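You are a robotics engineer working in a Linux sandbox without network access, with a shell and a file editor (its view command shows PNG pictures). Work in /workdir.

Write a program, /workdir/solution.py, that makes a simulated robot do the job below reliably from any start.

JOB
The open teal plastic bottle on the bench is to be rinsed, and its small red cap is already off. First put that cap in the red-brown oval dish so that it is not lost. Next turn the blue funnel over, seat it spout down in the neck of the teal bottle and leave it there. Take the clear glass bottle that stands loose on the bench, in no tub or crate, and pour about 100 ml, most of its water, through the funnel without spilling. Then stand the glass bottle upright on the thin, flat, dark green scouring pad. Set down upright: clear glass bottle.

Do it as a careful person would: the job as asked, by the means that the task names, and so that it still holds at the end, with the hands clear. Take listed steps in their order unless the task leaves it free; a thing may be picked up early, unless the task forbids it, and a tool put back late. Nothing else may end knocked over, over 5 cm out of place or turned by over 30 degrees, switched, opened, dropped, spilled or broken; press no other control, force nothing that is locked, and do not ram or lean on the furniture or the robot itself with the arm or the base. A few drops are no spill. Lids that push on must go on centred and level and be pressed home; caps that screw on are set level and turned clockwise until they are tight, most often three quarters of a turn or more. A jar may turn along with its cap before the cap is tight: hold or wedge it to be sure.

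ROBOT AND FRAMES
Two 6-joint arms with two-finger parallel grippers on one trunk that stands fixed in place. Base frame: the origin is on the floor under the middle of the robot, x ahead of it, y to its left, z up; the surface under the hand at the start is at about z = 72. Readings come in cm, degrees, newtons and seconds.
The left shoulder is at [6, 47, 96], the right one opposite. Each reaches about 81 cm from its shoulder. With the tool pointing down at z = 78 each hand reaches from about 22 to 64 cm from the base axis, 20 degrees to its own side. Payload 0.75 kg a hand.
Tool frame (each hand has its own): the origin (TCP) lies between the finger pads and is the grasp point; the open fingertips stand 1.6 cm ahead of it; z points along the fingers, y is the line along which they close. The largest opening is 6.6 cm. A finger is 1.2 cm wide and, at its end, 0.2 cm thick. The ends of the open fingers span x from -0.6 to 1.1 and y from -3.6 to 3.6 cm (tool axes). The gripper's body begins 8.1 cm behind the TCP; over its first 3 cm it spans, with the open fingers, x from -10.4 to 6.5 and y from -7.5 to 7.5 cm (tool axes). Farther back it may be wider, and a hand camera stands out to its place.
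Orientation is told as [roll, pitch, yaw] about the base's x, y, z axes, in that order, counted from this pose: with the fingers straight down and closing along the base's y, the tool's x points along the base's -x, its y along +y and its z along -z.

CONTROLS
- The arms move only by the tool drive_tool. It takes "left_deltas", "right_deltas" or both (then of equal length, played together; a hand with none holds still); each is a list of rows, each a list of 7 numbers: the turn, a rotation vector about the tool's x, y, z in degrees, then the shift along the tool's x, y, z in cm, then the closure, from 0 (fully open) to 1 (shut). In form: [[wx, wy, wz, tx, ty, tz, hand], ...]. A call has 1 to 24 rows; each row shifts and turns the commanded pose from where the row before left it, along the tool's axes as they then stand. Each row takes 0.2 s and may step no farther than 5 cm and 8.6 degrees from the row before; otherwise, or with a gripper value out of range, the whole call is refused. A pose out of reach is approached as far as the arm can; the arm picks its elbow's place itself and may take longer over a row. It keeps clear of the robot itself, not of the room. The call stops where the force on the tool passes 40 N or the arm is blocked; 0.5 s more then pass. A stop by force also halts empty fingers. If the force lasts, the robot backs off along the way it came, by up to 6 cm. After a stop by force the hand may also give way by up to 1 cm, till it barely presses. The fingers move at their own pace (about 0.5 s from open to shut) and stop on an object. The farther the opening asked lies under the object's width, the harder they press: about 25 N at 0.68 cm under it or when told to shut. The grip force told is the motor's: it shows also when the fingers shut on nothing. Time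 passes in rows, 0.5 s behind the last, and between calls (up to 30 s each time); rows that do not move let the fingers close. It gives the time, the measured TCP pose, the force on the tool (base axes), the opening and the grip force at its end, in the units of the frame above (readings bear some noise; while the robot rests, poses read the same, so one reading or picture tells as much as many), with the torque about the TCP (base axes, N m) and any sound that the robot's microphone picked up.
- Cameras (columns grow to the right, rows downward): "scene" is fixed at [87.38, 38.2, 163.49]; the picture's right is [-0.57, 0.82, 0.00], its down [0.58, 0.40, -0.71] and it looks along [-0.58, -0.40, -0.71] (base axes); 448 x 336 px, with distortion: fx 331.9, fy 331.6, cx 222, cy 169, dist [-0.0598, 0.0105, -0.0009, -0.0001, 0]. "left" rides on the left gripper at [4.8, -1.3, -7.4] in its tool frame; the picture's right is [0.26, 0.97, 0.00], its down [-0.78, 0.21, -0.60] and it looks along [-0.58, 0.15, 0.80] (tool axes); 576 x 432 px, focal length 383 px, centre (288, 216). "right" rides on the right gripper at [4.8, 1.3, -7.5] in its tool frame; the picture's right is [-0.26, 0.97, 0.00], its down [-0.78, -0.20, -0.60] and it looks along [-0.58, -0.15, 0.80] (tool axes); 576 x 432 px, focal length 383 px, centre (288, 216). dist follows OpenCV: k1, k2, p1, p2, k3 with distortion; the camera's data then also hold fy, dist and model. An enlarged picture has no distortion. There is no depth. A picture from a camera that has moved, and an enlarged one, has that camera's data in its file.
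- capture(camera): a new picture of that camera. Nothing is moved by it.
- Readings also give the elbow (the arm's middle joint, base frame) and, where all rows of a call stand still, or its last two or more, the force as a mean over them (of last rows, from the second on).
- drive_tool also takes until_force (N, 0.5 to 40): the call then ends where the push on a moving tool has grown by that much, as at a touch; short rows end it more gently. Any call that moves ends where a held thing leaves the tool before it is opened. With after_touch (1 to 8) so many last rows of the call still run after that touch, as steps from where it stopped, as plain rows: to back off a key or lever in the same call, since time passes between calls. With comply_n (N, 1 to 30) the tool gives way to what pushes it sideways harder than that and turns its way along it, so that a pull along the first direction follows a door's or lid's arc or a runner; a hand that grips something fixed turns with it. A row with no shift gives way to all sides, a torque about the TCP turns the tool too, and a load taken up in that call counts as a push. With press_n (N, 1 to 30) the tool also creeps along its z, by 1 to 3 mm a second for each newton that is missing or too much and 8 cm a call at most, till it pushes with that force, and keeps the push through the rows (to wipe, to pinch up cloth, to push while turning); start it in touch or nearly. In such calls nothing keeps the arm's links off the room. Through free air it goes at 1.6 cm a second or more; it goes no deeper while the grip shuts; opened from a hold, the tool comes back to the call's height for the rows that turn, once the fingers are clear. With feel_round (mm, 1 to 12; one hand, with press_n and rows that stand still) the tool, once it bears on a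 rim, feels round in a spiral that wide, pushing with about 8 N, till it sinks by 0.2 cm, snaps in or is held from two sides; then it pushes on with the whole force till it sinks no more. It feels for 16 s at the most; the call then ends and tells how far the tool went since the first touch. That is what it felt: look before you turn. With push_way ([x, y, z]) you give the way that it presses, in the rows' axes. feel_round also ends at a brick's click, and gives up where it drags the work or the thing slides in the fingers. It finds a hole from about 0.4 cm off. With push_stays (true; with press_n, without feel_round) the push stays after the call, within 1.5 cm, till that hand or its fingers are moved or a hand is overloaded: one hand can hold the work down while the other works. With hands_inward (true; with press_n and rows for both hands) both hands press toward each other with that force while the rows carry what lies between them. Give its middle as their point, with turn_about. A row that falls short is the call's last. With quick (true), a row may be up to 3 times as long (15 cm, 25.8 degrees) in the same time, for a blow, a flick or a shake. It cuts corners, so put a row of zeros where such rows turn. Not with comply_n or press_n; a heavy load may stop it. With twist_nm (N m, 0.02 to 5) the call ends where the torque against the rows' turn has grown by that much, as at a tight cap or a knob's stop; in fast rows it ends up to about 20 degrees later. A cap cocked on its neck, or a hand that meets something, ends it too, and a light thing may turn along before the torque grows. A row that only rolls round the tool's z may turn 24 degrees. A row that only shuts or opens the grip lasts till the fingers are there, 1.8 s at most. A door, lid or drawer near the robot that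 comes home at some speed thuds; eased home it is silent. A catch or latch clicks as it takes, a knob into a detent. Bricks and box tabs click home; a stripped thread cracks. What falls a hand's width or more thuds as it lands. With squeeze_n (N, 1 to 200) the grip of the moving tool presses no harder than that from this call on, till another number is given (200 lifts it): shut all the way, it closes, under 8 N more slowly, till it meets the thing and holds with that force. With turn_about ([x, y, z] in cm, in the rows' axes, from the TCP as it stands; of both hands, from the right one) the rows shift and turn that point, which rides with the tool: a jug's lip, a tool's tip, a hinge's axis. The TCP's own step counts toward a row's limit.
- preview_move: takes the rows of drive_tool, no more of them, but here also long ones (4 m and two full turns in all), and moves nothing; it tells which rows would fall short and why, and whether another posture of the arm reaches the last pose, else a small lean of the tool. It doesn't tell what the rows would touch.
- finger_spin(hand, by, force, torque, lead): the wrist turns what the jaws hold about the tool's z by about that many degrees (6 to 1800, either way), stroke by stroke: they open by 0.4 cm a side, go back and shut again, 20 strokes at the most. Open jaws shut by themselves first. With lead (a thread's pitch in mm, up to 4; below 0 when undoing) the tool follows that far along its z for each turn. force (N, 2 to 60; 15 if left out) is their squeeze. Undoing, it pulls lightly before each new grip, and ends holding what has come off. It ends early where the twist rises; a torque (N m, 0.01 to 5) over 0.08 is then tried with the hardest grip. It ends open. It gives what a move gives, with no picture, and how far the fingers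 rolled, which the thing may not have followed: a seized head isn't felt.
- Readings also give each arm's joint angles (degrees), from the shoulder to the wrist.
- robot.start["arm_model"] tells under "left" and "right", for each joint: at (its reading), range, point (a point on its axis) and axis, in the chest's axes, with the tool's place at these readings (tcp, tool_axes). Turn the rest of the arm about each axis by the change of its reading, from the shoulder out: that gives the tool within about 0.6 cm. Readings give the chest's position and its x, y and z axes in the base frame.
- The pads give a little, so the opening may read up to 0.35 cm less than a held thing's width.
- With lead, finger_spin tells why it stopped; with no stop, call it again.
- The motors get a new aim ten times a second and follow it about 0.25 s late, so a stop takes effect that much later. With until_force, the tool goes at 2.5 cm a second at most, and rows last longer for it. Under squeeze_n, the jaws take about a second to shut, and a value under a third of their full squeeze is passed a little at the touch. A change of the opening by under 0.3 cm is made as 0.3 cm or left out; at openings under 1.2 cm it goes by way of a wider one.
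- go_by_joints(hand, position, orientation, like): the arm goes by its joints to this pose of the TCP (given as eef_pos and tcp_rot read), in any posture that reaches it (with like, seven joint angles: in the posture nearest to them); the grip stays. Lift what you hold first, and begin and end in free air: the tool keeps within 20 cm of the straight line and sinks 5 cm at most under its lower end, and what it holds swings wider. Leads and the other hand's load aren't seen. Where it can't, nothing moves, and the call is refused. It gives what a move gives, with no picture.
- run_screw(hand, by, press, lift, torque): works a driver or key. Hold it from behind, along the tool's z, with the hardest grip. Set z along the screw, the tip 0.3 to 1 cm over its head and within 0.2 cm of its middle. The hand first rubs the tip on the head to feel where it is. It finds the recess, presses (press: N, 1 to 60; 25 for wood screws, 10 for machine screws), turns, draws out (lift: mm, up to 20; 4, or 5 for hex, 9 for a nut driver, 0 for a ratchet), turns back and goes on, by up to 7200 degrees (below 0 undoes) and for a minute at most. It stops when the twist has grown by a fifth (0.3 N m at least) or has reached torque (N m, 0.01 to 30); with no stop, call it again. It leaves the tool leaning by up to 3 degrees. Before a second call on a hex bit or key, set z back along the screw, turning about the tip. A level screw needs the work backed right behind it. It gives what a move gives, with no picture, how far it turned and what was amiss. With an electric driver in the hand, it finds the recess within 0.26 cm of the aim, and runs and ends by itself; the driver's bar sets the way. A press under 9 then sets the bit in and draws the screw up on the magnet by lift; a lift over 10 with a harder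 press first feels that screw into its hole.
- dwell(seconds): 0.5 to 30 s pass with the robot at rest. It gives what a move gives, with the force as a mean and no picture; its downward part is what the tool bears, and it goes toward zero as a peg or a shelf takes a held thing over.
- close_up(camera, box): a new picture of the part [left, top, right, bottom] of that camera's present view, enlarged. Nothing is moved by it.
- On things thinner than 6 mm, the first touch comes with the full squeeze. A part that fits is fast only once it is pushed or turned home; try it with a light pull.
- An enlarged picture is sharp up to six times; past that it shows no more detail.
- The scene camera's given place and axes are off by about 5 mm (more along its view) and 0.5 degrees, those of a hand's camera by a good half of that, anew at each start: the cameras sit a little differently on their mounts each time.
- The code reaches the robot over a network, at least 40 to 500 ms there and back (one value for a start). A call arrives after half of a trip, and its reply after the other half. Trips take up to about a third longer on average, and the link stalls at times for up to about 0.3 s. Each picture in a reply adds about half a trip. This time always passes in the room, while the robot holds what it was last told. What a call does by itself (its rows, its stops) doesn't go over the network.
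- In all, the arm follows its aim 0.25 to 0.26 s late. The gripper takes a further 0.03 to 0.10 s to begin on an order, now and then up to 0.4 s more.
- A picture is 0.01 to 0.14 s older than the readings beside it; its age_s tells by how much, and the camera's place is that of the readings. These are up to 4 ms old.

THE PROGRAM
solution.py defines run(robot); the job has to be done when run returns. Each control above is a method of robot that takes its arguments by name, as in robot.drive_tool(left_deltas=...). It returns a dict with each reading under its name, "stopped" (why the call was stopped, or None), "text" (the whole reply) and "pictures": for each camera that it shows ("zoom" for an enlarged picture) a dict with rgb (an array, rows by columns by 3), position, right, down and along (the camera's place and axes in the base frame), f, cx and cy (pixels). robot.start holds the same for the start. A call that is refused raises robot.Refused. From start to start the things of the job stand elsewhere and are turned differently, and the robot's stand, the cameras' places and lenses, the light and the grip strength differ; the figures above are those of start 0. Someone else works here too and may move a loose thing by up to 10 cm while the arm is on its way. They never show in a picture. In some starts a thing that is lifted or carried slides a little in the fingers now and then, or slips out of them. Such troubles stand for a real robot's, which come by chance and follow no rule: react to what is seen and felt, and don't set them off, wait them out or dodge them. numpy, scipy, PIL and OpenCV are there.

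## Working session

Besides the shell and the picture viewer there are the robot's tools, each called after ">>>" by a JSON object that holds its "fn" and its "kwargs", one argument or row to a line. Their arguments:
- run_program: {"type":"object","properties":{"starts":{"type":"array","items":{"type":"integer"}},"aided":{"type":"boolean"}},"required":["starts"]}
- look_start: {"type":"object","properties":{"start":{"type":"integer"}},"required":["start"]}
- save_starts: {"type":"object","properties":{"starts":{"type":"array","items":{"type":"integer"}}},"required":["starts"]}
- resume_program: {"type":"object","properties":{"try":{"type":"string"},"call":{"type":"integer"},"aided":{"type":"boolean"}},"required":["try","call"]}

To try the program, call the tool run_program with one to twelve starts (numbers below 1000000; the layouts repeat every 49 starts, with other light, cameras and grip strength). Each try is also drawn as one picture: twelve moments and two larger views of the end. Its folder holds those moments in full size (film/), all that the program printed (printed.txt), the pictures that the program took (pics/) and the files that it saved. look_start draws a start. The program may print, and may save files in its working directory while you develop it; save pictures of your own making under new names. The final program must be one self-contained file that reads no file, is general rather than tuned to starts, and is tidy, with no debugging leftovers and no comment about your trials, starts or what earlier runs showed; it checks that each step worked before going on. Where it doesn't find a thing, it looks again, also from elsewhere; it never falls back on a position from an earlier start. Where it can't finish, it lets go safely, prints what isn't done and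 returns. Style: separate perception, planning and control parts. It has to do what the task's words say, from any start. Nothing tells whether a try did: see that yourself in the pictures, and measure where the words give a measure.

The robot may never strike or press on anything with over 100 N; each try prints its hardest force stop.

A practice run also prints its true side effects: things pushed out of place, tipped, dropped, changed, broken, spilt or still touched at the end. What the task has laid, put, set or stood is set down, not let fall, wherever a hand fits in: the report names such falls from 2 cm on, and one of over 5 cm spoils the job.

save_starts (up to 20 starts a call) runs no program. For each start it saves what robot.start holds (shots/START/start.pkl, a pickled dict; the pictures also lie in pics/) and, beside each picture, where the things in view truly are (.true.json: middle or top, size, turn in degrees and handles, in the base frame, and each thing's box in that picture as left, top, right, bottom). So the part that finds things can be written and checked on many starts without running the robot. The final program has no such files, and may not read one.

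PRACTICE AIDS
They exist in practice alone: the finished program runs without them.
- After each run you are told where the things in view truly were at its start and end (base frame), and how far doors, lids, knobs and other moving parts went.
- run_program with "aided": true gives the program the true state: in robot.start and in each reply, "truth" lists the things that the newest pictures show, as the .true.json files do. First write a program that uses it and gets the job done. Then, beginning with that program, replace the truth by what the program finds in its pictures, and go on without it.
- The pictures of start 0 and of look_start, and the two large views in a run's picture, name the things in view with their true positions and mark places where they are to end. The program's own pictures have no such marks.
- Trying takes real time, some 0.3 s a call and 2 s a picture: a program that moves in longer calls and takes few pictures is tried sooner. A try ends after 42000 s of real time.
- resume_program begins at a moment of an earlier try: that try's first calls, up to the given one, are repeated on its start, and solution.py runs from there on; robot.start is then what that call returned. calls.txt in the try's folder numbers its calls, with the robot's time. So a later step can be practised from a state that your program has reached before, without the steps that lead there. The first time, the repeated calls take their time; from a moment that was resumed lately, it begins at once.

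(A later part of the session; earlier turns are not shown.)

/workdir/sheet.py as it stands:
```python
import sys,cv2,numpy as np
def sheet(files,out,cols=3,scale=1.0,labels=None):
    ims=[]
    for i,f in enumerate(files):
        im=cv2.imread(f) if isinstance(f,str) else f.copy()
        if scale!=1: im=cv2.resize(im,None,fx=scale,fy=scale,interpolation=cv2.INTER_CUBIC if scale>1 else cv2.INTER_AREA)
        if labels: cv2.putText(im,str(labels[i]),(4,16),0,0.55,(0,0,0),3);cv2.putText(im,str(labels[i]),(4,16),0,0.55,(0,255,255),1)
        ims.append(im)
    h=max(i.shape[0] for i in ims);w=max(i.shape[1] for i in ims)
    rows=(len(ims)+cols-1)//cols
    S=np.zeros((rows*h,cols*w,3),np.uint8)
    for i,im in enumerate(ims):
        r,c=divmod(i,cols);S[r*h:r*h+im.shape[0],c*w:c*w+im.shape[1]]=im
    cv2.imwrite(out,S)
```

```bash
cd /workdir && cat src/plan.py src/arm.py
```

```text
TALL = BENCH + 32.0  # nothing on the bench stands higher
STAND = np.array([17.0, 83.0])  # front and top of the robot's own stand
HAND_BALLS = np.array([(0, 0, -10.5, 3.0), (0, 4.8, -9.8, 2.7), (0, -4.8, -9.8, 2.7), (4.4, 0, -8.6, 2.2),
                       (-4.5, 0, -10.8, 2.5), (-8.2, 0, -10.4, 2.6), (0, 0, -14.5, 3.6), (0, 0, -19, 3.8)])
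FINGER_BALLS = np.array([(0.4, 0.1, 0.6, 0.9), (0.5, 0.7, -2.2, 1.5), (0.6, 1.2, -5.5, 2.1)])


def moved_balls(T, balls):
    return np.c_[apply(T, balls[:, :3]), balls[:, 3]]


def shifted(T, by):
    return pose(T[:3, :3], T[:3, 3] + by)


def turn_onto(a, b):
    """The least turn that takes direction a to direction b."""
    return turn(np.cross(a, b), np.degrees(np.arccos(np.clip(unit(a) @ unit(b), -1, 1))))


def lean(T):
    return np.degrees(np.arccos(np.clip(T[2, 2], -1, 1)))


class Room:
    """Where the things are believed to be, and which parts of the bench are taken by other gear."""

    STEP = 2.0
    CELLS = bench_grid((0, 110), (-90, 90), STEP)

    def __init__(self):
        self.poses, self.doubts = {}, {}
        self.set_clutter(np.ones(self.CELLS.shape[:2], np.uint8))

    def set_clutter(self, taken):
        self.free = np.minimum(cv2.distanceTransform(1 - taken, cv2.DIST_L2, 5), 50) * self.STEP

    def put(self, thing, T, doubt):
        self.poses[thing], self.doubts[thing] = T, doubt

    def place(self, thing):
        return self.poses[thing][:3, 3]

    def note(self, thing, seen):
        """Take a sighting of a thing on the bench into account; True if the thing has been moved."""
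        T = pose(turn_onto(seen.T[:3, 2], UP) @ seen.T[:3, :3], [*seen.T[:2, 3], BENCH])
        moved = thing in self.poses and distance(T, self.poses[thing])[0] > 1.6 * (seen.doubt + self.doubts[thing])
        if moved or seen.doubt <= self.doubts.get(thing, np.inf):
            self.put(thing, T, seen.doubt)
        return moved

    def balls(self, skip=()):
        return np.vstack([np.zeros((0, 4))] + [moved_balls(T, t.balls) for t, T in self.poses.items() if t not in skip])

    def clutter_gap(self, points):
        index = np.moveaxis((points[..., :2] - self.CELLS[0, 0, :2]) / self.STEP, -1, 0)
        return np.hypot(map_coordinates(self.free, index, order=1, mode="nearest"), np.maximum(points[..., 2] - TALL, 0))


def arm_balls(arm, q, loaded=True):
    """Balls round the arm, its hand and its load, for a table of joint angles: centres and radii."""
    fingers = FINGER_BALLS + [0, arm.gap / 2, 0, 0]
    balls = [HAND_BALLS, fingers, fingers * [1, -1, 1, 1]]
    if loaded and arm.load:
        balls.append(moved_balls(arm.hold, arm.load.balls))
    balls = np.vstack(balls)
    elbow, wrist, tcp, R = arm.kin.frames(q)
    links = [elbow + share * (wrist - elbow) for share in np.linspace(0, 0.84, 6)]
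    centres = np.concatenate([np.stack(links, 1), tcp[:, None] + balls[:, :3] @ np.swapaxes(R, 1, 2)], 1)
    return centres, np.r_[np.full(len(links), 4.0), balls[:, 3]]


class Planner:
    """Chooses postures and paths for one arm among the things, the clutter and the other arm."""

    WANTED = np.array([4.0, 4.0, 2.0, 3.0, 7.0])  # cm from: things, other arm, bench, stand, clutter
    NEEDED = np.array([0.2, 1.0, -1.0, 0.0, -1.0])

    def __init__(self, arm, other, room):
        self.arm, self.other, self.room, self.kin = arm, other, room, arm.kin

    def _other_balls(self, loaded=True):
        centres, radii = arm_balls(self.other, self.other.q[None], loaded)
        return np.c_[centres[0], radii]

    def gaps(self, q, skip=()):
        """The least clearance from each kind of obstacle over a table of joint angles."""
        centres, radii = arm_balls(self.arm, np.atleast_2d(q))
        x, z = centres[..., 0], centres[..., 2]
        found = []
        for balls in (self.room.balls((*skip, self.arm.load, self.other.load)), self._other_balls()):
            apart = cdist(centres.reshape(-1, 3), balls[:, :3]) - balls[:, 3]
            found.append(apart.min(1, initial=50.0).reshape(x.shape))
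        found += [z - BENCH, np.hypot(np.maximum(x - STAND[0], 0), np.maximum(z - STAND[1], 0)), self.room.clutter_gap(centres)]
        return np.array([(gap - radii).min() for gap in found])

    def hidden(self, eye, points, skip):
        """The share of the points that things or the other arm hide from an eye."""
        balls = np.vstack([self.room.balls((*skip, self.other.load)), self._other_balls(False)])
        ways = points - eye
        along = np.clip((balls[:, :3] - eye) @ ways.T / np.sum(ways ** 2, 1), 0, 0.9)
        miss = np.linalg.norm(eye + along[..., None] * ways - balls[:, None, :3], axis=-1)
        return np.mean(np.any(miss < balls[:, 3:], 0))

    def _joint_line(self, first, poses):
        line = [first]
        for T in poses:
            q = self.kin.nearest(T, line[-1])
            if q is None or np.abs(q - line[-1]).max() > 22:
                return None
            line.append(q)
        return np.array(line)

    def _strain(self, line, fine):
        """A cost for postures near a joint's limit, near full stretch or, for fine work, with a straight wrist."""
        room = np.minimum(line - self.kin.limits[:, 0], self.kin.limits[:, 1] - line).min()
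        return (3 * ramp(room, 15, 3) ** 2 + 3 * ramp(line[:, 2].min(), 55, 28) ** 2
                + fine * 5 * ramp(np.abs(line[:, 4]).min(), 28, 5) ** 2)

    def lines(self, options, skip=(), fine=True):
        """For options (cost, key poses, label): the feasible ones as (cost, joint line, label), best first."""
        found = []
        for cost, keys, label in options:
            starts = self.kin.solutions(keys[0])
            if not starts or not self.kin.solutions(keys[-1]):
                continue
            poses = [T for a, b in zip(keys, keys[1:]) for T in straight(a, b, 2.0)]
            for line in filter(lambda line: line is not None, (self._joint_line(q, poses) for q in starts)):
                gaps = self.gaps(line, skip)
                if np.all(gaps > self.NEEDED):
                    crowding = 10 * np.sum(ramp(gaps, self.WANTED, self.NEEDED) ** 2)
                    travel = np.abs(line[0] - self.arm.q).sum() / 200
                    found.append((cost + crowding + travel + self._strain(line, fine), line, label))
        return sorted(found, key=lambda a: a[0])

    def _raised(self, q):
        """Postures above and drawn back from this one."""
        T = self.kin.forward(q)
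        back = unit((self.kin.shoulder - T[:3, 3]) * [1, 1, 0])
        ways = [rise * UP + pull * back for rise in (6, 12, 20, 28, 36) for pull in (0, 10)]
        return [q] + [a for a in (self.kin.nearest(shifted(T, way), q) for way in ways) if a is not None]

    def _leg(self, a, b, least, upright):
        q = np.linspace(a, b, 3 + int(np.abs(b - a).max() / 2.5))
        if upright and (self.kin.frames(q)[3] @ self.arm.hold[:3, 2])[:, 2].min() < np.cos(np.radians(upright)):
            return False
        return np.all(self.gaps(q) >= least)

    def route(self, goal, upright=None):
        """Joint waypoints to a posture, or None. `upright` is how far the load may lean on the way."""
        start = self.arm.q
        at_start, at_goal = (np.minimum(self.gaps(q) - 0.4, self.WANTED) for q in (start, goal))
        outs = [q for q in self._raised(start) if self._leg(start, q, at_start, upright)]
        ins = [q for q in self._raised(goal) if self._leg(q, goal, at_goal, upright)]
        paths = [np.array([start, a, b, goal]) for a in outs for b in ins]
        paths.sort(key=lambda path: np.linalg.norm(np.diff(path, axis=0) * [1, 1, 1, 0.4, 0.4, 0.2], axis=1).sum())
        for least in (self.WANTED, np.minimum(at_start, at_goal)):
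            for path in paths:
                if self._leg(path[1], path[2], least, upright):
                    return path[1:]
        return None

    def choose(self, options, skip=(), fine=True, upright=None):
        """The best option that can be reached from here: the way to its first pose, and its label."""
        for _, line, label in self.lines(options, skip, fine)[:8]:
            path = self.route(line[0], upright)
            if path is not None:
                return path, label
        return None, None

    def viewpoints(self, points, ranges, dips, skip=()):
        """Options that aim the hand's camera at the middle of some points."""
        past_fingers = unit([0, -0.38 if self.arm.load else -0.22, 1])
        for azimuth, dip, away in product(range(-120, 121, 15), dips, ranges):
            R = tool_axes(azimuth, dip)
            T = pose(R, np.mean(points, 0) - R @ apply(self.arm.mount, away * past_fingers))
            if self.kin.solutions(T):
                blocked = self.hidden(apply(T, self.arm.mount[:3, 3]), np.array(points), skip)
                yield 15 * blocked + abs(away - ranges[0]) / 5 + abs(dip - dips[0]) / 15, [T], T
class Stopped(Exception):
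    """A move was cut short."""


class Arm:
    """One arm: follows paths by rows, and trims out the sag and stiction that its readings show."""

    PLAY = np.array([0.12, 0.8, 0.35, 0.1, 0.2, 0.1])  # degrees by which friction holds a joint off its aim
    OPENING = 6.6

    def __init__(self, robot, side):
        self.robot, self.side = robot, side
        self.kin = Kinematics(robot.start["arm_model"][side], np.array(robot.start["chest position"]))
        self._read(robot.start)
        self.mount = inverse(self.pose) @ View(robot.start["pictures"][side]).frame
        self.command, self.closure = self.pose.copy(), 0.0
        self.sag = np.zeros(6)
        self.load, self.hold = None, None  # the thing in the hand and its pose in the tool's frame

    def _read(self, reply):
        self.pose = pose_from_reading(reply[self.side + "_eef_pos"], reply[self.side + "_tcp_rot"])
        self.q = np.array(reply[self.side + "_joint angles"])[Kinematics.JOINTS]
        self.gap = reply[self.side + "_finger_gap"]
        self.time = reply["time"]

    def _aim(self):
        q = self.kin.nearest(self.command, self.q, margin=-20.0)
        return self.q if q is None or np.abs(q - self.q).max() > 12 else q

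    def _drive(self, poses, closures=None, **options):
        rows, before = [], self.command
        for k, T in enumerate(poses):
            step, before = inverse(before) @ T, T
            closure = self.closure if closures is None else closures[k]
            rows.append([float(a) for a in (*rotvec(step[:3, :3]), *step[:3, 3], closure)])
        for k in range(0, len(rows), 24):
            reply = self.robot.drive_tool(**{self.side + "_deltas": rows[k:k + 24]}, **options)
            self._read(reply)
            last = min(k + 24, len(rows)) - 1
            self.command, self.closure = poses[last], rows[last][6]
            if reply["stopped"]:
                self.command = self.pose.copy()
                raise Stopped(reply["stopped"])
        lag = self.q - self._aim()
        self.sag = np.clip(self.sag, lag - self.PLAY, lag + self.PLAY)

    def follow(self, path, speed=3.0, **options):
        """Run through joint waypoints, at most `speed` cm a row, with a soft start and end."""
        corners = np.vstack([self._aim(), path])
        fine = np.vstack([np.linspace(a, b, 2 + int(np.abs(b - a).max() / 0.5)) for a, b in zip(corners, corners[1:])])
        _, _, tcp, R = self.kin.frames(fine)
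        shift = np.linalg.norm(np.diff(tcp, axis=0), axis=1)
        twist = np.degrees(np.linalg.norm(np.diff(R, axis=0), axis=(1, 2)) / np.sqrt(2))
        joint = np.abs(np.diff(fine, axis=0)).max(axis=1)
        run = np.r_[0, np.cumsum(np.maximum(np.maximum(shift, twist / 2.2), joint / 2.5) / speed + 1e-9)]
        count = int(np.ceil(run[-1]))
        pace = np.ones(count) if count < 3 else np.r_[0.3, 0.7, np.ones(count - 2), 0.7, 0.3]
        marks = np.cumsum(pace) / pace.sum() * run[-1]
        joints = np.stack([np.interp(marks, run, column) for column in fine.T], -1)
        self._drive([self.kin.forward(q) for q in joints], **options)

    def travel(self, path, speed=3.0):
        """Follow a planned path and make sure that the arm has ended in the planned posture."""
        self.follow(path, speed)
        if np.abs(self.q - path[-1]).max() > 25:
            raise Stopped("the arm did not reach its posture")

    def _step(self, poses, speed, **options):
        path, q = [], self.q
        for T in poses:
            goal = self.kin.nearest(T, q, margin=0.0)
            if goal is None or np.abs(goal - q).max() > 60:
                raise Stopped("out of reach")
            need, q = goal - q, goal
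            lead = np.where(np.abs(need) > 0.12, np.sign(need) * self.PLAY - self.sag, self._aim() - self.q)
            path.append(goal + np.clip(lead, -5, 5))
        was = self.q
        self.follow(path, speed, **options)
        went = self.q - was
        self.sag = np.where(went * np.sign(need) > 0.25, self.q - self._aim() + np.sign(went) * self.PLAY, self.sag)

    def glide(self, T, speed=1.5, within=0.2, stride=3.0, **options):
        """Go straight to T, by the readings and not just by the command."""
        poses = straight(self.pose, T, stride / 2)
        for k in range(0, len(poses), 2):
            self._step(poses[k:k + 2], speed, **options)
        for _ in range(4):
            shift, twist = distance(self.pose, T)
            if shift < within and twist < 7 * within:
                break
            self._step([T], speed, **options)

    def shift(self, by, speed=1.5, within=1.0, **options):
        self.glide(shifted(self.pose, by), speed, within, **options)

    def set_opening(self, *widths, **options):
        closures = [float(np.clip(1 - width / self.OPENING, 0, 1)) for width in widths]
        self._drive([self.command] * len(widths), closures, **options)

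    def wait(self, seconds):
        self._drive([self.command] * max(1, round(seconds / 0.2)))
```

```bash
cd /workdir && cat src/job.py src/hook.py
```

```text
class Failed(Exception):
    """A step that cannot be done."""


class Dropped(Exception):
    """The thing in the hand is gone."""


class Job:
    REACH = bench_grid((17, 75), (-52, 52), 1.0).reshape(-1, 3)
    LOOKOUTS = {"left": [(40, 20), (48, 5), (32, 30), (55, 28), (32, 0)], "right": [(44, -20), (52, -6), (34, -32), (58, -28), (32, -8)]}

    def __init__(self, robot):
        self.robot, self.room = robot, Room()
        self.left, self.right = Arm(robot, "left"), Arm(robot, "right")
        self.planner = {self.left: Planner(self.left, self.right, self.room), self.right: Planner(self.right, self.left, self.room)}
        self.scene = View(robot.start["pictures"]["scene"])
        self.standing = list(THINGS)

    # Looking

    def hand_view(self, arm):
        picture = self.robot.capture(camera=arm.side)["pictures"][arm.side]
        return View(picture, arm, [apply(arm.pose, body) for body in finger_bodies(arm.gap)])

    def scene_view(self):
        return View(self.robot.capture(camera="scene")["pictures"]["scene"])

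    def scene_close_up(self, point, half):
        u, v = self.scene.project(point)
        high = np.clip(half * self.scene.f / np.linalg.norm(point - self.scene.eye), 30, self.scene.height / 2)
        wide = high * self.scene.width / self.scene.height
        u, v = np.clip(u, wide, self.scene.width - wide), np.clip(v, high, self.scene.height - high)
        box = [int(a) for a in (u - wide, v - high, u + wide, v + high)]
        return View(self.robot.close_up(camera="scene", box=box)["pictures"]["zoom"])

    def take_in(self, view):
        """Update the room from a view; returns the sightings."""
        found = {}
        for thing in self.standing:
            places = self.REACH
            if thing in self.room.poses:
                places = places[np.linalg.norm(places - self.room.place(thing), axis=1) < 15]
            seen = spot(view, thing, places)
            if seen:
                found[thing] = seen
                self.room.note(thing, seen)
                for body in thing.patches[0].bodies:
                    view.screen(apply(seen.T, body), 1)
        return found

    def aim(self, arm, points, ranges, dips, skip=(), avoid=()):
        """Bring a hand's camera to a view of some points, from elsewhere than the poses to avoid."""
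        planner = self.planner[arm]
        options = [o for o in planner.viewpoints(points, ranges, dips, skip) if all(distance(o[2], T)[0] > 10 for T in avoid)]
        path, _ = planner.choose(options, fine=False, upright=30 if arm.load is GLASS else None)
        if path is not None:
            arm.travel(path)
        return path is not None

    def look_out(self, arm, number):
        """Go to a high view of one part of the bench."""
        planner = self.planner[arm]
        point = np.array([*self.LOOKOUTS[arm.side][number], BENCH])
        options = planner.viewpoints([point], (56, 52, 62), (100, 90, 80))
        high = [(cost, keys, T) for cost, keys, T in options if T[2, 3] > TALL + 5]
        path, _ = planner.choose(high, fine=False)
        if path is not None:
            arm.travel(path)

    def survey(self):
        for arm in (self.left, self.right):
            self.look_out(arm, 0)
        views = [self.hand_view(self.left), self.hand_view(self.right), self.scene_view()]
        for view in views:
            self.take_in(view)
        for thing in THINGS:
            if thing not in self.room.poses:
                views += self.hunt(thing)
        self.room.set_clutter(find_clutter(views, Room.CELLS))

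    def hunt(self, thing):
        """Search the whole bench for a thing with the free hands; returns the views taken."""
        self.room.poses.pop(thing, None)
        views = []
        for number, arm in product(range(5), (self.left, self.right)):
            if arm.load is None:
                self.look_out(arm, number)
                views.append(self.hand_view(arm))
                if thing in self.take_in(views[-1]):
                    return views
        raise Failed(f"the {thing.name} cannot be found")

    def inspect(self, arm, thing):
        """Find a thing afresh from close by."""
        tried = []
        for attempt in range(5):
            if attempt == 3:
                self.hunt(thing)
            elif attempt:
                self.take_in(self.scene_view())
            T = self.room.poses[thing]
            points = apply(T, thing.patches[0].outline(np.eye(4), apply(inverse(T), arm.kin.shoulder), 12)[0])
            ranges = [thing.range + more + 8 * (attempt in (1, 2)) for more in (0, 6, 12)]
            if self.aim(arm, points, ranges, (75, 90, 60), [thing], tried):
                tried.append(arm.pose)
                seen = self.take_in(self.hand_view(arm)).get(thing)
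                if seen:
                    self.room.doubts[thing] = max(self.room.doubts[thing], seen.doubt)
                    self.room.note(thing, seen)
                    return
        raise Failed(f"the {thing.name} cannot be made out")

    # Handling

    def close_in(self, arm, thing, grip, stations):
        """Approach in steps, each aimed by a new picture; returns the thing's pose, or None if it is lost."""
        T = self.room.poses[thing]
        for k, station in enumerate(stations):
            arm.glide(T @ shifted(grip, station), within=0.5 if k == 0 else 0.25)
            seen = track(self.hand_view(arm), thing, T, 1.0 if k else 3.0, tilt=2.0 if k else 4.0)
            if seen is None:
                return None
            T = seen.T
        arm.glide(T @ shifted(grip, stations[-1]))
        arm.glide(T @ grip, speed=0.8)
        return T

    def pick(self, arm, thing, grips, widths, squeeze, lift):
        """Take up a thing. A grip is (cost, tool's pose in the thing's frame, stations on the way in)."""
        for _ in range(4):
            self.inspect(arm, thing)
            T = self.room.poses[thing]
            options = [(cost, [T @ shifted(grip, stations[0]), T @ grip, shifted(T @ grip, lift * UP)], (grip, stations))
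                       for cost, grip, stations in grips]
            path, chosen = self.planner[arm].choose(options, [thing])
            if path is None:
                raise Failed(f"there is no way to take hold of the {thing.name}")
            arm.travel(path)
            outside = arm.pose
            T = self.close_in(arm, thing, *chosen)
            if T is not None:
                arm.set_opening(0, squeeze_n=squeeze)
                arm.wait(0.4)
                if widths[0] < arm.gap < widths[1]:
                    hold = inverse(arm.pose) @ T
                    hold[1, 3] -= apply(hold, chosen[0][:3, 3])[1]
                    arm.load, arm.hold = thing, hold
                    self.standing.remove(thing)
                    arm.shift(lift * UP, speed=0.6)
                    return
                arm.set_opening(Arm.OPENING)
            arm.glide(outside, within=1.0)
        raise Failed(f"the {thing.name} could not be picked up")

    def let_go(self, arm, *widths):
        arm.set_opening(*widths)
        self.room.put(arm.load, arm.pose @ arm.hold, 1.0)
        arm.load = None

    # The steps

    def cap_into_dish(self):
        arm = self.left
        grips = [((90 - dip) / 30, pose(R, [0, 0, 2.3]), [-back * R[:, 2] for back in (10, 5)])
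                 for azimuth, dip in product(range(-180, 180, 15), (90, 75, 60, 48))
                 for R in [tool_axes(azimuth, dip)]]
        self.pick(arm, CAP, grips, (3.0, 3.9), 12, 6)
        self.inspect(arm, DISH)
        rests = [shifted(pose(about_z(yaw), self.room.place(DISH)), 0.9 * UP) @ inverse(arm.hold) for yaw in range(0, 360, 15)]
        path, rest = self.planner[arm].choose([(0, [shifted(T, 8 * UP), T], T) for T in rests], [DISH])
        arm.travel(path)
        track(self.hand_view(arm), DISH, self.room.poses[DISH], 3.0)
        arm.glide(rest, speed=1.0)
        self.let_go(arm, 4.2, 5.0)
        arm.shift(9 * UP)
        arm.set_opening(Arm.OPENING)
        track(self.hand_view(arm), CAP, self.room.poses[CAP], 2.0)

    def relate(self, views, arm, point, target, goal):
        """How far a goal on the target lies from a point on the arm's load, by the views that show both."""
        expected = arm.pose @ arm.hold
        turns = [turn(arm.pose[:3, 1], a) @ expected[:3, :3] for a in (0, -12, 12)]
        weight, total, best = np.zeros((3, 3)), np.zeros(3), None
        for view in views:
            load, there = track(view, arm.load, expected, 3.5, turns, 8.0), track(view, target, self.room.poses[target], 3.5)
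            if load and there:
                ray = unit(apply(there.T, goal) - view.eye)
                W = np.eye(3) - (1 - (5 / there.range) ** 2) * np.outer(ray, ray)
                offset = apply(there.T, goal) - apply(load.T, point)
                print('   offset', offset, load.T[:3, 2], there.T[:3, 2])
                weight, total, best = weight + W, total + W @ offset, best or (load, there)
        return best and (np.linalg.solve(weight, total), *best)

    def seat_funnel(self):
        arm, observer = self.left, self.right
        grips = [(0, pose(R, [0, 0, 8.7]), [-back * R[:, 2] for back in (8, 4.5, 2)])
                 for azimuth in range(-180, 180, 10) for R in [tool_axes(azimuth, 10)]]
        self.pick(arm, FUNNEL, grips, (1.0, 2.4), 200, 8)
        print('gap', arm.gap)
        tip, neck = np.array([0, 0, FUNNEL.height]), np.array([0, 0, BOTTLE.height])
        mouth = apply(self.room.poses[BOTTLE], neck)
        options = []
        for yaw in range(0, 360, 8):
            R = about_z(yaw) @ about_y(180.0)
            T = pose(R, mouth - R @ tip) @ inverse(arm.hold)
            options.append((0, [shifted(T, 6 * UP), shifted(T, -3 * UP), shifted(T, -3 * UP - 9 * unit(T[:3, 2] * [1, 1, 0]))], T))
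        path, _ = self.planner[arm].choose(options, [BOTTLE])
        arm.travel(path, 2.5)
        print('q', arm.q, path[-1])
        self.aim(observer, [mouth + z * UP for z in (-6, -3, 0, 3, 6)], (26, 31, 36), (50, 60, 40), [BOTTLE])
        for height in (2.5, 1.0, -1.5, -2.6, None):
            views = [self.hand_view(observer), self.scene_close_up(mouth + 2 * UP, 17)]
            offset, load, there = self.relate(views, arm, tip, BOTTLE, neck)
            print('offset', offset)
            if height is None:
                break
            at = apply(arm.pose @ arm.hold, tip)
            R = turn_onto(-load.T[:3, 2], there.T[:3, 2])
            self.room.put(BOTTLE, pose(self.room.poses[BOTTLE][:3, :3], at + offset - neck), 1.0)
            arm.glide(pose(R, at + offset + height * UP - R @ at) @ arm.pose, speed=0.8, within=0.15)
        for w in (2.0, 2.6, 3.2, 3.8, 4.4, 5.0, 5.6, 6.6):
            arm.set_opening(w - 0.3, w)
            if w in (2.6, 3.8, 5.0, 6.6):
                offset, load, there = self.relate([self.hand_view(observer)], arm, tip, BOTTLE, neck)
        self.let_go(arm, 6.6)
        arm.shift(-9 * unit(arm.pose[:3, 2] * [1, 1, 0]))
        for view in [self.hand_view(observer), self.scene_close_up(mouth + 2 * UP, 17)]:
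            seen = track(view, FUNNEL, shifted(self.room.poses[FUNNEL], -3 * UP), 3.5, tilt=10)


def run(robot):
    job = Job(robot)
    job.survey()
    job.cap_into_dish()
    job.seat_funnel()

# ---- development hook (not in the final program)
import pickle as _pk, time as _tm
np.set_printoptions(precision=2, suppress=True, linewidth=200)
_LOG = []; _VIEWS = []; _ROBOT = [None]; _NAMES = {CAP: 'lid', DISH: 'soap dish', FUNNEL: 'funnel', BOTTLE: 'thick bleach bottle', GLASS: 'dirty bottle', PAD: 'scouring pad'}
_out = open('trace.txt', 'w')
_print = print
def print(*a): _print(*a, file=_out, flush=True)
class _Spy:
    def __init__(s, r): s.r = r; s.start = r.start; s.Refused = r.Refused; s.n = 0; s.t = 0; s.truth = r.start.get('truth')
    def __getattr__(s, name):
        def call(**k):
            rep = getattr(s.r, name)(**k); s.n += 1; s.t = rep.get('time', s.t)
            if rep.get('truth'): s.truth = rep['truth']
            if rep.get('stopped'): print('STOP', s.n, rep['stopped'])
            if 'sound' in rep and rep['sound']: print('SOUND', s.n, rep['sound'])
            return rep
        return call
_vinit = View.__init__
def _init(self, picture, hand=None, screens=()):
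    _vinit(self, picture, hand, screens); self.id = len(_VIEWS); r = _ROBOT[0]
    _VIEWS.append(dict(pic={k: (cv2.imencode('.png', np.ascontiguousarray(v, np.uint8))[1] if k == 'rgb' else v) for k, v in picture.items()}, cam=hand.side if hand else 'scene', screens=list(screens), call=r.n, truth=r.truth,
                       T=hand.pose.copy() if hand else None, gap=hand.gap if hand else None, hold=hand.hold if hand else None, seen=[]))
View.__init__ = _init
def _wrap(f):
    def g(view, thing, *a, **k):
        s = f(view, thing, *a, **k); V = _VIEWS[view.id]
        V['seen'].append((f.__name__, thing.name, None if s is None else s.T, None if s is None else s.support, a[0] if f.__name__ == 'track' else None))
        if s is not None:
            err = ''
            for t in V['truth'] or []:
                if t['name'] == _NAMES.get(thing) and f.__name__ == 'spot': err = f"err {s.T[:2, 3] - np.array(t['centre'][:2]) + (about_z(t['yaw'])[:2, 0] if thing is FUNNEL else 0)}"
            print(f"  v{view.id} c{V['call']} {V['cam']} {f.__name__} {thing.name}: {s.T[:3, 3]} ax {s.T[:3, 2]} sup {s.support:.2f} vis {s.in_view:.2f} {err}")
        elif f.__name__ == 'track': print(f"  v{view.id} c{V['call']} {V['cam']} track {thing.name}: NONE")
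        return s
    return g
spot = _wrap(spot); track = _wrap(track)
def _trace(cls, name):
    f = getattr(cls, name)
    def g(self, *a, **k):
        r = _ROBOT[0]; print(f'[{r.t:.0f}s c{r.n}] {name}', *[getattr(x, 'side', getattr(x, 'name', '')) for x in a]); return f(self, *a, **k)
    setattr(cls, name, g)
for _n in ('survey', 'hunt', 'inspect', 'pick', 'close_in', 'let_go', 'cap_into_dish', 'seat_funnel', 'pour', 'stand_glass', 'park', 'give_up'):
    if hasattr(Job, _n): _trace(Job, _n)
_choose = Planner.choose
def _ch(self, options, skip=(), *a, **k):
    t = _tm.process_time(); p, l = _choose(self, options, skip, *a, **k)
    print('  plan', self.arm.side, None if p is None else (np.round(p[-1]), np.round(self.gaps(p[-1], skip), 1)), f'{_tm.process_time() - t:.1f}s'); return p, l
Planner.choose = _ch
_run = run; _JOB = []
_jinit = Job.__init__
def _ji(self, robot): _JOB.append(self); _jinit(self, robot)
Job.__init__ = _ji
def run(robot):
    _ROBOT[0] = _Spy(robot)
    try: _run(_ROBOT[0])
    finally:
        _pk.dump(dict(views=_VIEWS, free=_JOB[0].room.free, extra=_LOG), open('views.pkl', 'wb')); _out.close()
```

```bash
cd /workdir && cat dev.py show.py && cat src/e4.py src/e6.py && ls runs && cat runs/014*/trace.txt | head -120
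```

```text
import pickle,json,sys,glob,os
for _f in ('kin','cam','see','plan','arm'): exec(open(f'/workdir/src/{_f}.py').read())
from sheet import sheet
np.set_printoptions(precision=2,suppress=True,linewidth=170)
def rectify(v,base,z0,z1,half,ppc=40,axis=UP,grid=True):
    base=np.array(base,float); side=unit(np.cross(base-v.eye,axis))
    zs=np.arange(z1,z0,-1/ppc); ys=np.arange(-half,half,1/ppc)
    G=base+zs[:,None,None]*axis+ys[None,:,None]*side
    uv=v.project(G).astype(np.float32)
    im=cv2.remap(np.ascontiguousarray(v.rgb[...,::-1]),uv[...,0],uv[...,1],cv2.INTER_CUBIC)
    if grid:
        for z in range(int(np.ceil(z0)),int(z1)+1):
            r=int(round((z1-z)*ppc)); cv2.putText(im,str(z),(0,r+4),0,.4,(255,255,0),1)
            for y in range(-int(half),int(half)+1): cv2.circle(im,(int(round((y+half)*ppc)),r),1,(0,0,255) if y==0 else (255,255,0),-1)
    return im
def logview(l):
    return View(l['pic'],screens=[apply(l['T'],b) for b in finger_bodies(l['gap'])] if l['cam']!='scene' else ())
def overlay(v,items,scale=1,shade=True):
    im=np.ascontiguousarray(v.rgb[...,::-1]).copy()
    if shade:
        e=cv2.morphologyEx(v.open,cv2.MORPH_GRADIENT,np.ones((2,2),np.uint8))>0; im[e]=(255,0,255)
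    im=cv2.resize(im,None,fx=scale,fy=scale,interpolation=cv2.INTER_CUBIC)
    for thing,T in items:
        for p in thing.patches:
            for u in v.project(p.outline(T,v.eye,120)[0]):
                u=(u+0.5)*scale-0.5
                if abs(u).max()<5000: cv2.circle(im,(int(round(u[0]*16)),int(round(u[1]*16))),12,(0,255,255),-1,cv2.LINE_AA,4)
    return im
def load(run): return pickle.load(open(glob.glob(f'runs/{run}*')[0]+'/log.pkl','rb'))
def runpic(run,name):
    d=glob.glob(f'runs/{run}*')[0]; p=json.load(open(f'{d}/pics/{name}.json')); p['rgb']=cv2.imread(f'{d}/pics/{name}.png')[...,::-1]; return p
BYNAME={t.name:t for t in list(globals().values()) if isinstance(t,Thing)}
def views(run):
    D=pickle.load(open(glob.glob(f'runs/{run}*')[0]+'/views.pkl','rb'))
    for V in D['views']: V['pic']['rgb']=cv2.imdecode(V['pic']['rgb'],1)
    return D['views']
def mkview(V): return View(V['pic'],None if V['cam']=='scene' else V['cam'],V['screens'])
from dev import *
Vs=views(sys.argv[1]); sel=[int(a) for a in sys.argv[2].split(',')] if sys.argv[2]!='all' else list(range(3,len(Vs)))
cols=int(sys.argv[3]) if len(sys.argv)>3 else 3; sc=float(sys.argv[4]) if len(sys.argv)>4 else 0.9; plain=len(sys.argv)>5
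sheet([overlay(mkview(Vs[i]),[] if plain else [(BYNAME[n],T) for _,n,T,*_ in Vs[i]['seen'] if T is not None and n in BYNAME],shade=False) for i in sel],'tmp/a.png',cols,sc,[f"{i} {Vs[i]['cam']}" for i in sel])
def run(robot):
    tr={t['name']:t for t in robot.start['truth']}
    L=Arm(robot,'left'); HG=8.8; DIP=10
    f=np.array(tr['funnel']['centre']); f[2]=72; f-=about_z(tr['funnel']['yaw'])[:,0]
    t=np.array(tr['thick bleach bottle']['centre']); t[2]=72; TT=pose(about_z(tr['thick bleach bottle']['yaw']),t)
    az=azim(L,f); R=tool_axes(az,DIP); F=pose(np.eye(3),f)
    P=f+[0,0,HG]
    L.follow([L.kin.nearest(pose(tool_axes(az,30),P-10*R[:,2]+[0,0,14]),L.q),L.kin.nearest(pose(R,P-6*R[:,2]+[0,0,2]),np.zeros(6))])
    for back in (6,3,0):
        G=F@pose(R,[0,0,HG]-back*R[:,2]); t0=L.time; L.glide(G); print('glide',distance(L.pose,G),L.time-t0,L._commanded_joints()-L.q)
        F,a=fit(snap(L,'f'),blue_mask(View(LOG[-1]['pic'])),FUNTOP,F,9)
        F=pose(from_rotvec(np.degrees(np.cross(UP,F[:3,2]))),F[:3,3])
        print('funnel',F[:3,3],F[:3,2],a,'in tool',apply(inverse(L.pose)@F,[0,0,HG]),(inverse(L.pose)@F)[:3,2])
    L.glide(F@pose(R,[0,0,HG])); 
    L.set_opening(0); print('gap',L.gap)
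    H=inverse(L.pose)@F
    def inhand(tag,H):
        F,a=fit(snap(L,tag),blue_mask(View(LOG[-1]['pic'])),FUNTOP,L.pose@H,9,.5); H=inverse(L.pose)@F
        print(tag,a,apply(H,[0,0,HG]),H[:3,2],L.gap); return H
    H=inhand('shut',H)
    L.follow([L.kin.nearest(T,L.q) for T in straight(L.pose,pose(L.pose[:3,:3],L.pose[:3,3]+[0,0,14]),3)],1.5)
    H=inhand('up',H)
    neck=t+[0,0,24.5]; best=None
    for off in (-50,-40,-30,-20,20,30,40,50):
        R2=tool_axes(azim(L,t)+off,-DIP,True)
        for q in L.kin.solutions(pose(R2,neck+[0,0,7.5]),8):
            q2=L.kin.nearest(pose(R2,neck+[0,0,1.5]),q,8); print(off,q,q2)
            if q2 is not None and np.abs(q2-q).max()<40 and abs(q2[4])>18 and (best is None or np.abs(q-L.q).sum()<best[0]): best=(np.abs(q-L.q).sum(),q,R2)
    _,q,R2=best; print('chosen',q)
    qa=L.kin.nearest(pose(R2,neck+[0,0,14]),q)
    qm=L.kin.nearest(pose(L.pose[:3,:3],L.pose[:3,3]+[0,0,20]),L.q)
    L.follow([qm,qa,q],2.5); print(L.q)
    H=inhand('flip',H)
    def tipgoal(TT,h):
        F=L.pose@H; 
        Rn=from_rotvec(np.degrees(np.cross(-F[:3,2],UP)))@L.pose[:3,:3]
        return pose(Rn,apply(TT,[0,0,24.5])+[0,0,h]-Rn@apply(H,[0,0,12.5]))
    for h in (3,1.0):
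        L.glide(tipgoal(TT,h))
        v=snap(L,'over'); TT,a=fit(v,teal_mask(v),TEAL,TT,24.5); print('teal',apply(TT,[0,0,24.5]),TT[:3,2],a,'tip',apply(L.pose@H,[0,0,12.5]))
        snap(L,'over','scene',scene_box(robot,neck+[0,0,5],11))
    L.glide(tipgoal(TT,-2.0),stride=1.0); snap(L,'in'); snap(L,'in','scene',scene_box(robot,neck+[0,0,5],11)); print(L.force)
    for w in (1.7,2.2,2.8,3.4,4.0):
        L.set_opening(w); 
        if w in (2.2,3.4): snap(L,f'w{w}')
    snap(L,'w4')
    L.glide(pose(L.pose[:3,:3],L.pose[:3,3]-[0,0,1.2]),stride=0.6); snap(L,'low')
    for w in (4.6,5.2,5.8,6.6): L.set_opening(w)
    snap(L,'open'); snap(L,'open','scene',scene_box(robot,neck+[0,0,5],11))
    d=unit(L.pose[:3,2]*[1,1,0])
    L.glide(pose(L.pose[:3,:3],L.pose[:3,3]-9*d))
    snap(L,'out'); snap(L,'out','scene',scene_box(robot,neck+[0,0,5],11))
    print([x for x in LOG[-1]['truth'] if x['name']=='funnel'])
    dump()
import pickle
def run(robot):
    np.set_printoptions(precision=2,suppress=True)
    s=robot.start; LOG=[]
    def snap(tag):
        r=robot.capture(camera='right'); LOG.append(dict(tag=tag,cam='right',pic=r['pictures']['right']))
        print(tag,[(t['centre'],t['size']) for t in r['truth'] if t['name']=='funnel'])
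    robot.drive_tool(left_deltas=[[0,0,0,.5,0,0,1]]*3); snap('up')
    for w in (1.8,2.4,3.0,3.6,4.2,4.8,5.4,6.0,6.6):
        robot.drive_tool(left_deltas=[[0,0,0,0,0,0,1-(w-.3)/6.6],[0,0,0,0,0,0,max(0,1-w/6.6)]])
        if w in (2.4,3.6,4.8,6.6): snap(w)
    robot.drive_tool(left_deltas=[[0,0,0,0,0,-1,0]]*9); snap('out')
    pickle.dump(LOG,open('log.pkl','wb'))
002_start1
005_start0
006_start0
007_start16
008_start16
009_start16
010_start16
011_start0
011_start16
011_start5
012_start16
012_start5
013_start16
014_start16
015_start16
016_start16
017_start16
[0s c0] survey
  plan left (array([ 62.,   3.,  68.,   0., 109.,  62.]), array([46. , 13.3, 42.2, 31.6, 10.2])) 0.0s
  plan right (array([ 57.,   7.,  62.,   0., 111.,  57.]), array([46. , 15.6, 42.1, 32.4, 10.1])) 0.0s
  v3 c3 left spot funnel: [58.82 25.13 71.82] ax [-0.03  0.02  1.  ] sup 0.78 vis 1.00 err [4.  1.5]
  v3 c3 left spot oval dish: [34.08 20.52 72.52] ax [-0.01  0.01  1.  ] sup 0.87 vis 1.00 err [2.08 1.02]
  v3 c3 left spot red cap: [40.    5.88 71.34] ax [-0.02 -0.05  1.  ] sup 0.94 vis 0.68 err [3.   0.88]
  v4 c4 right spot glass bottle: [ 48.98 -32.31  72.17] ax [-0.07  0.05  1.  ] sup 0.71 vis 1.00 err [-1.52 -0.11]
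  v4 c4 right spot red cap: [34.18  4.53 70.59] ax [-0.01 -0.02  1.  ] sup 0.96 vis 0.68 err [-2.82 -0.47]
  v4 c4 right spot scouring pad: [ 62.77 -13.25  70.96] ax [0.07 0.1  0.99] sup 0.99 vis 1.00 err [-3.33  0.45]
  v5 c5 scene spot teal bottle: [52.52  4.05 71.99] ax [-0. -0.  1.] sup 0.80 vis 1.00 err [0.82 1.05]
  v5 c5 scene spot glass bottle: [ 51.24 -31.06  71.86] ax [0. 0. 1.] sup 0.71 vis 1.00 err [0.74 1.14]
  v5 c5 scene spot funnel: [55.4  24.67 72.25] ax [0.01 0.   1.  ] sup 0.92 vis 1.00 err [0.57 1.04]
  v5 c5 scene spot oval dish: [32.04 20.37 71.87] ax [-0. -0.  1.] sup 0.91 vis 1.00 err [0.04 0.87]
  v5 c5 scene spot red cap: [37.5   5.94 71.88] ax [ 0. -0.  1.] sup 0.98 vis 1.00 err [0.5  0.94]
  v5 c5 scene spot scouring pad: [ 66.99 -12.23  72.19] ax [-0. -0.  1.] sup 0.99 vis 1.00 err [0.89 1.47]
[4s c5] cap_into_dish
[4s c5] pick left red cap    
[4s c5] inspect left red cap
  plan left (array([ 71.,  14., 100., -15.,  59.,  63.]), array([16.8, 16.7, 18.8,  9.6, 18.5])) 0.1s
  v6 c7 left spot oval dish: [33.61 19.15 72.74] ax [-0.03 -0.03  1.  ] sup 0.88 vis 0.57 err [ 1.61 -0.35]
  v6 c7 left spot red cap: [38.27  4.26 72.29] ax [ 0.   -0.02  1.  ] sup 0.95 vis 1.00 err [ 1.27 -0.74]
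  v6 c7 left spot scouring pad: [ 69.57 -16.22  72.52] ax [-0.07  0.05  1.  ] sup 0.98 vis 0.82 err [ 3.47 -2.52]
  plan left (array([53., 44., 64., -0., 72., 98.]), array([ 5.3, 18.1, 10.8, 16.8, 16. ])) 0.2s
[14s c8] close_in left red cap  
  v7 c10 left track red cap: [37.61  5.05 70.91] ax [-0.03  0.06  1.  ] sup 0.97 vis 1.00 
  v8 c14 left track red cap: [37.11  4.6  71.57] ax [-0.02  0.    1.  ] sup 1.00 vis 1.00 
[36s c26] inspect left oval dish
  plan left (array([ 60.,  26.,  75., -11.,  90., 136.]), array([15.6, 11.9, 20.8, 16.1, 17. ])) 0.1s
  v10 c29 scene spot teal bottle: [52.5   4.03 72.  ] ax [-0. -0.  1.] sup 0.80 vis 1.00 err [0.8  1.03]
  v10 c29 scene spot glass bottle: [ 51.23 -31.05  71.86] ax [0. 0. 1.] sup 0.70 vis 1.00 err [0.73 1.15]
  v10 c29 scene spot funnel: [55.34 24.64 72.21] ax [0.01 0.   1.  ] sup 0.94 vis 1.00 err [0.51 1.02]
  v10 c29 scene spot oval dish: [32.01 20.37 71.87] ax [-0. -0.  1.] sup 0.89 vis 1.00 err [0.01 0.87]
  v10 c29 scene spot scouring pad: [ 66.99 -12.22  72.2 ] ax [-0. -0.  1.] sup 0.99 vis 1.00 err [0.89 1.48]
  plan left (array([ 71.,  16.,  77., -14.,  93., 116.]), array([25.4, 11. , 27.6, 18. , 18.4])) 0.1s
  v11 c31 left spot oval dish: [33.64 19.75 71.62] ax [ 0.07 -0.02  1.  ] sup 0.55 vis 0.85 err [1.64 0.25]
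  plan left (array([ 45.,  20., 110.,   0.,  50., 119.]), array([13.8, 29.9,  8.3, 12.6, 12.5])) 0.0s
  v12 c33 left track oval dish: [32.64 19.35 72.16] ax [0.03 0.   1.  ] sup 0.67 vis 0.43 
[50s c36] let_go left  
  v13 c42 left track red cap: NONE
[56s c42] seat_funnel
[56s c42] pick left funnel    
[56s c42] inspect left funnel
  plan left (array([ 43.,  15.,  90., -14.,  67.,  62.]), array([12.1, 25.6, 22.4, 25.5, 16.1])) 0.1s
  v14 c44 left spot funnel: [56.2  23.76 72.8 ] ax [-0.06 -0.04  1.  ] sup 0.69 vis 1.00 err [1.38 0.13]
  plan left (array([ 55.,  53.,  91., -88.,  79., 142.]), array([ 3.1, 28.7,  5. , 11.1, 16.9])) 0.1s
[64s c45] close_in left funnel  
  v15 c47 left track funnel: NONE
[66s c48] inspect left funnel
  plan left (array([ 44.,  27.,  73., -15.,  77.,  77.]), array([ 7. , 22.5, 22.4, 27.7, 15.2])) 0.1s
  v16 c50 left spot funnel: [54.49 30.84 72.85] ax [-0.05 -0.02  1.  ] sup 0.78 vis 1.00 err [1.58 0.22]
  plan left (array([ 50.,  56.,  82., -76.,  89., 139.]), array([ 3.1, 29.5,  5. , 14.4, 13.7])) 0.1s
[74s c51] close_in left funnel  
  v17 c53 left track funnel: [53.89 28.35 72.48] ax [-0.05 -0.02  1.  ] sup 0.98 vis 0.44 
  v18 c55 left track funnel: [53.97 28.47 72.47] ax [-0.06 -0.03  1.  ] sup 0.99 vis 0.46 
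  v19 c57 left track funnel: [53.9  28.74 72.33] ax [-0.06 -0.04  1.  ] sup 0.90 vis 0.47 
gap 1.6
  plan left (array([  58.,   40.,   74., -112.,   68.,  -59.]), array([23.1, 15.6, 21.8, 21.7, 16.7])) 0.1s
q [  58.3   39.5   73.7 -111.5   67.6  -59.2] [  58.37   40.14   73.9  -112.21   67.83  -59.15]
  plan right (array([ 33.,  19.,  74.,  30.,  59., -51.]), array([14.8,  4.2, 31.8, 33.7, 28.4])) 0.1s
  v20 c69 right track funnel: [ 53.23   3.25 114.38] ax [-0.05  0.07 -1.  ] sup 0.69 vis 0.79 
  v20 c69 right track teal bottle: [51.35  3.78 71.59] ax [ 0.02 -0.02  1.  ] sup 1.00 vis 0.35 
   offset [-0.74 -0.77 -5.84] [-0.05  0.07 -1.  ] [ 0.02 -0.02  1.  ]
  v21 c70 scene track funnel: [ 54.68   6.91 114.1 ] ax [-0.07 -0.04 -1.  ] sup 0.82 vis 1.00 
  v21 c70 scene track teal bottle: [51.91  3.7  71.63] ax [ 0.01 -0.01  1.  ] sup 0.77 vis 0.74 
   offset [-1.69 -2.91 -5.51] [-0.07 -0.04 -1.  ] [ 0.01 -0.01  1.  ]
offset [-1.25 -2.37 -4.96]
  v22 c73 right track funnel: [ 52.17   2.95 112.08] ax [-0.04 -0.04 -1.  ] sup 0.52 vis 1.00 
  v22 c73 right track teal bottle: [51.16  3.48 71.94] ax [ 0.02 -0.02  1.  ] sup 0.98 vis 0.34 
   offset [-0.03  0.59 -3.17] [-0.04 -0.04 -1.  ] [ 0.02 -0.02  1.  ]
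  v23 c74 scene track funnel: [ 53.25   5.43 111.69] ax [-0.04 -0.1  -0.99] sup 0.81 vis 1.00 
  v23 c74 scene track teal bottle: [51.65  3.46 71.4 ] ax [ 0.01 -0.01  1.  ] sup 0.75 vis 0.75 
   offset [-0.88 -0.86 -3.36] [-0.04 -0.1  -0.99] [ 0.01 -0.01  1.  ]
offset [-0.31 -0.25 -2.71]
  v24 c77 right track funnel: [ 51.43   1.36 110.76] ax [-0.01  0.04 -1.  ] sup 0.51 vis 1.00 
  v24 c77 right track teal bottle: [51.15  3.44 71.97] ax [ 0.02 -0.02  1.  ] sup 0.98 vis 0.35 
   offset [ 0.43  1.22 -1.8 ] [-0.01  0.04 -1.  ] [ 0.02 -0.02  1.  ]
  v25 c78 scene track funnel: [ 52.6    4.31 110.04] ax [-0.01 -0.03 -1.  ] sup 0.85 vis 1.00 
  v25 c78 scene track teal bottle: [51.53  3.3  71.09] ax [ 0.   -0.01  1.  ] sup 0.73 vis 0.76 
   offset [-0.9  -0.84 -1.95] [-0.01 -0.03 -1.  ] [ 0.   -0.01  1.  ]
offset [-0.05 -0.04 -1.07]
  v26 c84 right track funnel: [ 51.94   3.31 108.18] ax [-0.02 -0.02 -1.  ] sup 0.75 vis 1.00 
  v26 c84 right track teal bottle: [51.2   3.35 71.92] ax [ 0.02 -0.02  1.  ] sup 0.80 vis 0.37 
   offset [-0.04 -0.31  0.72] [-0.02 -0.02 -1.  ] [ 0.02 -0.02  1.  ]
  v27 c85 scene track funnel: [ 52.51   4.52 108.13] ax [-0.   -0.06 -1.  ] sup 0.82 vis 1.00 
  v27 c85 scene track teal bottle: [51.19  2.99 70.71] ax [ 0.01 -0.01  1.  ] sup 0.73 vis 0.75 
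   offset [-0.99 -1.   -0.44] [-0.   -0.06 -1.  ] [ 0.01 -0.01  1.  ]
offset [ 0.02 -0.09  0.61]
STOP 87 stopped in row 6 (left hand): the force on the tool passed its limit at 40 N (the readings are from after the stop); the commanded pose is now the measured one
```

```bash
cd /workdir && python show.py 014 20,21,24,25,26,27 3 1.0 && cat sheet.py
```

```text
import sys,cv2,numpy as np
def sheet(files,out,cols=3,scale=1.0,labels=None):
    ims=[]
    for i,f in enumerate(files):
        im=cv2.imread(f) if isinstance(f,str) else f.copy()
        if scale!=1: im=cv2.resize(im,None,fx=scale,fy=scale,interpolation=cv2.INTER_CUBIC if scale>1 else cv2.INTER_AREA)
        if labels: cv2.putText(im,str(labels[i]),(4,16),0,0.55,(0,0,0),3);cv2.putText(im,str(labels[i]),(4,16),0,0.55,(0,255,255),1)
        ims.append(im)
    h=max(i.shape[0] for i in ims);w=max(i.shape[1] for i in ims)
    rows=(len(ims)+cols-1)//cols
    S=np.zeros((rows*h,cols*w,3),np.uint8)
    for i,im in enumerate(ims):
        r,c=divmod(i,cols);S[r*h:r*h+im.shape[0],c*w:c*w+im.shape[1]]=im
    cv2.imwrite(out,S)
```

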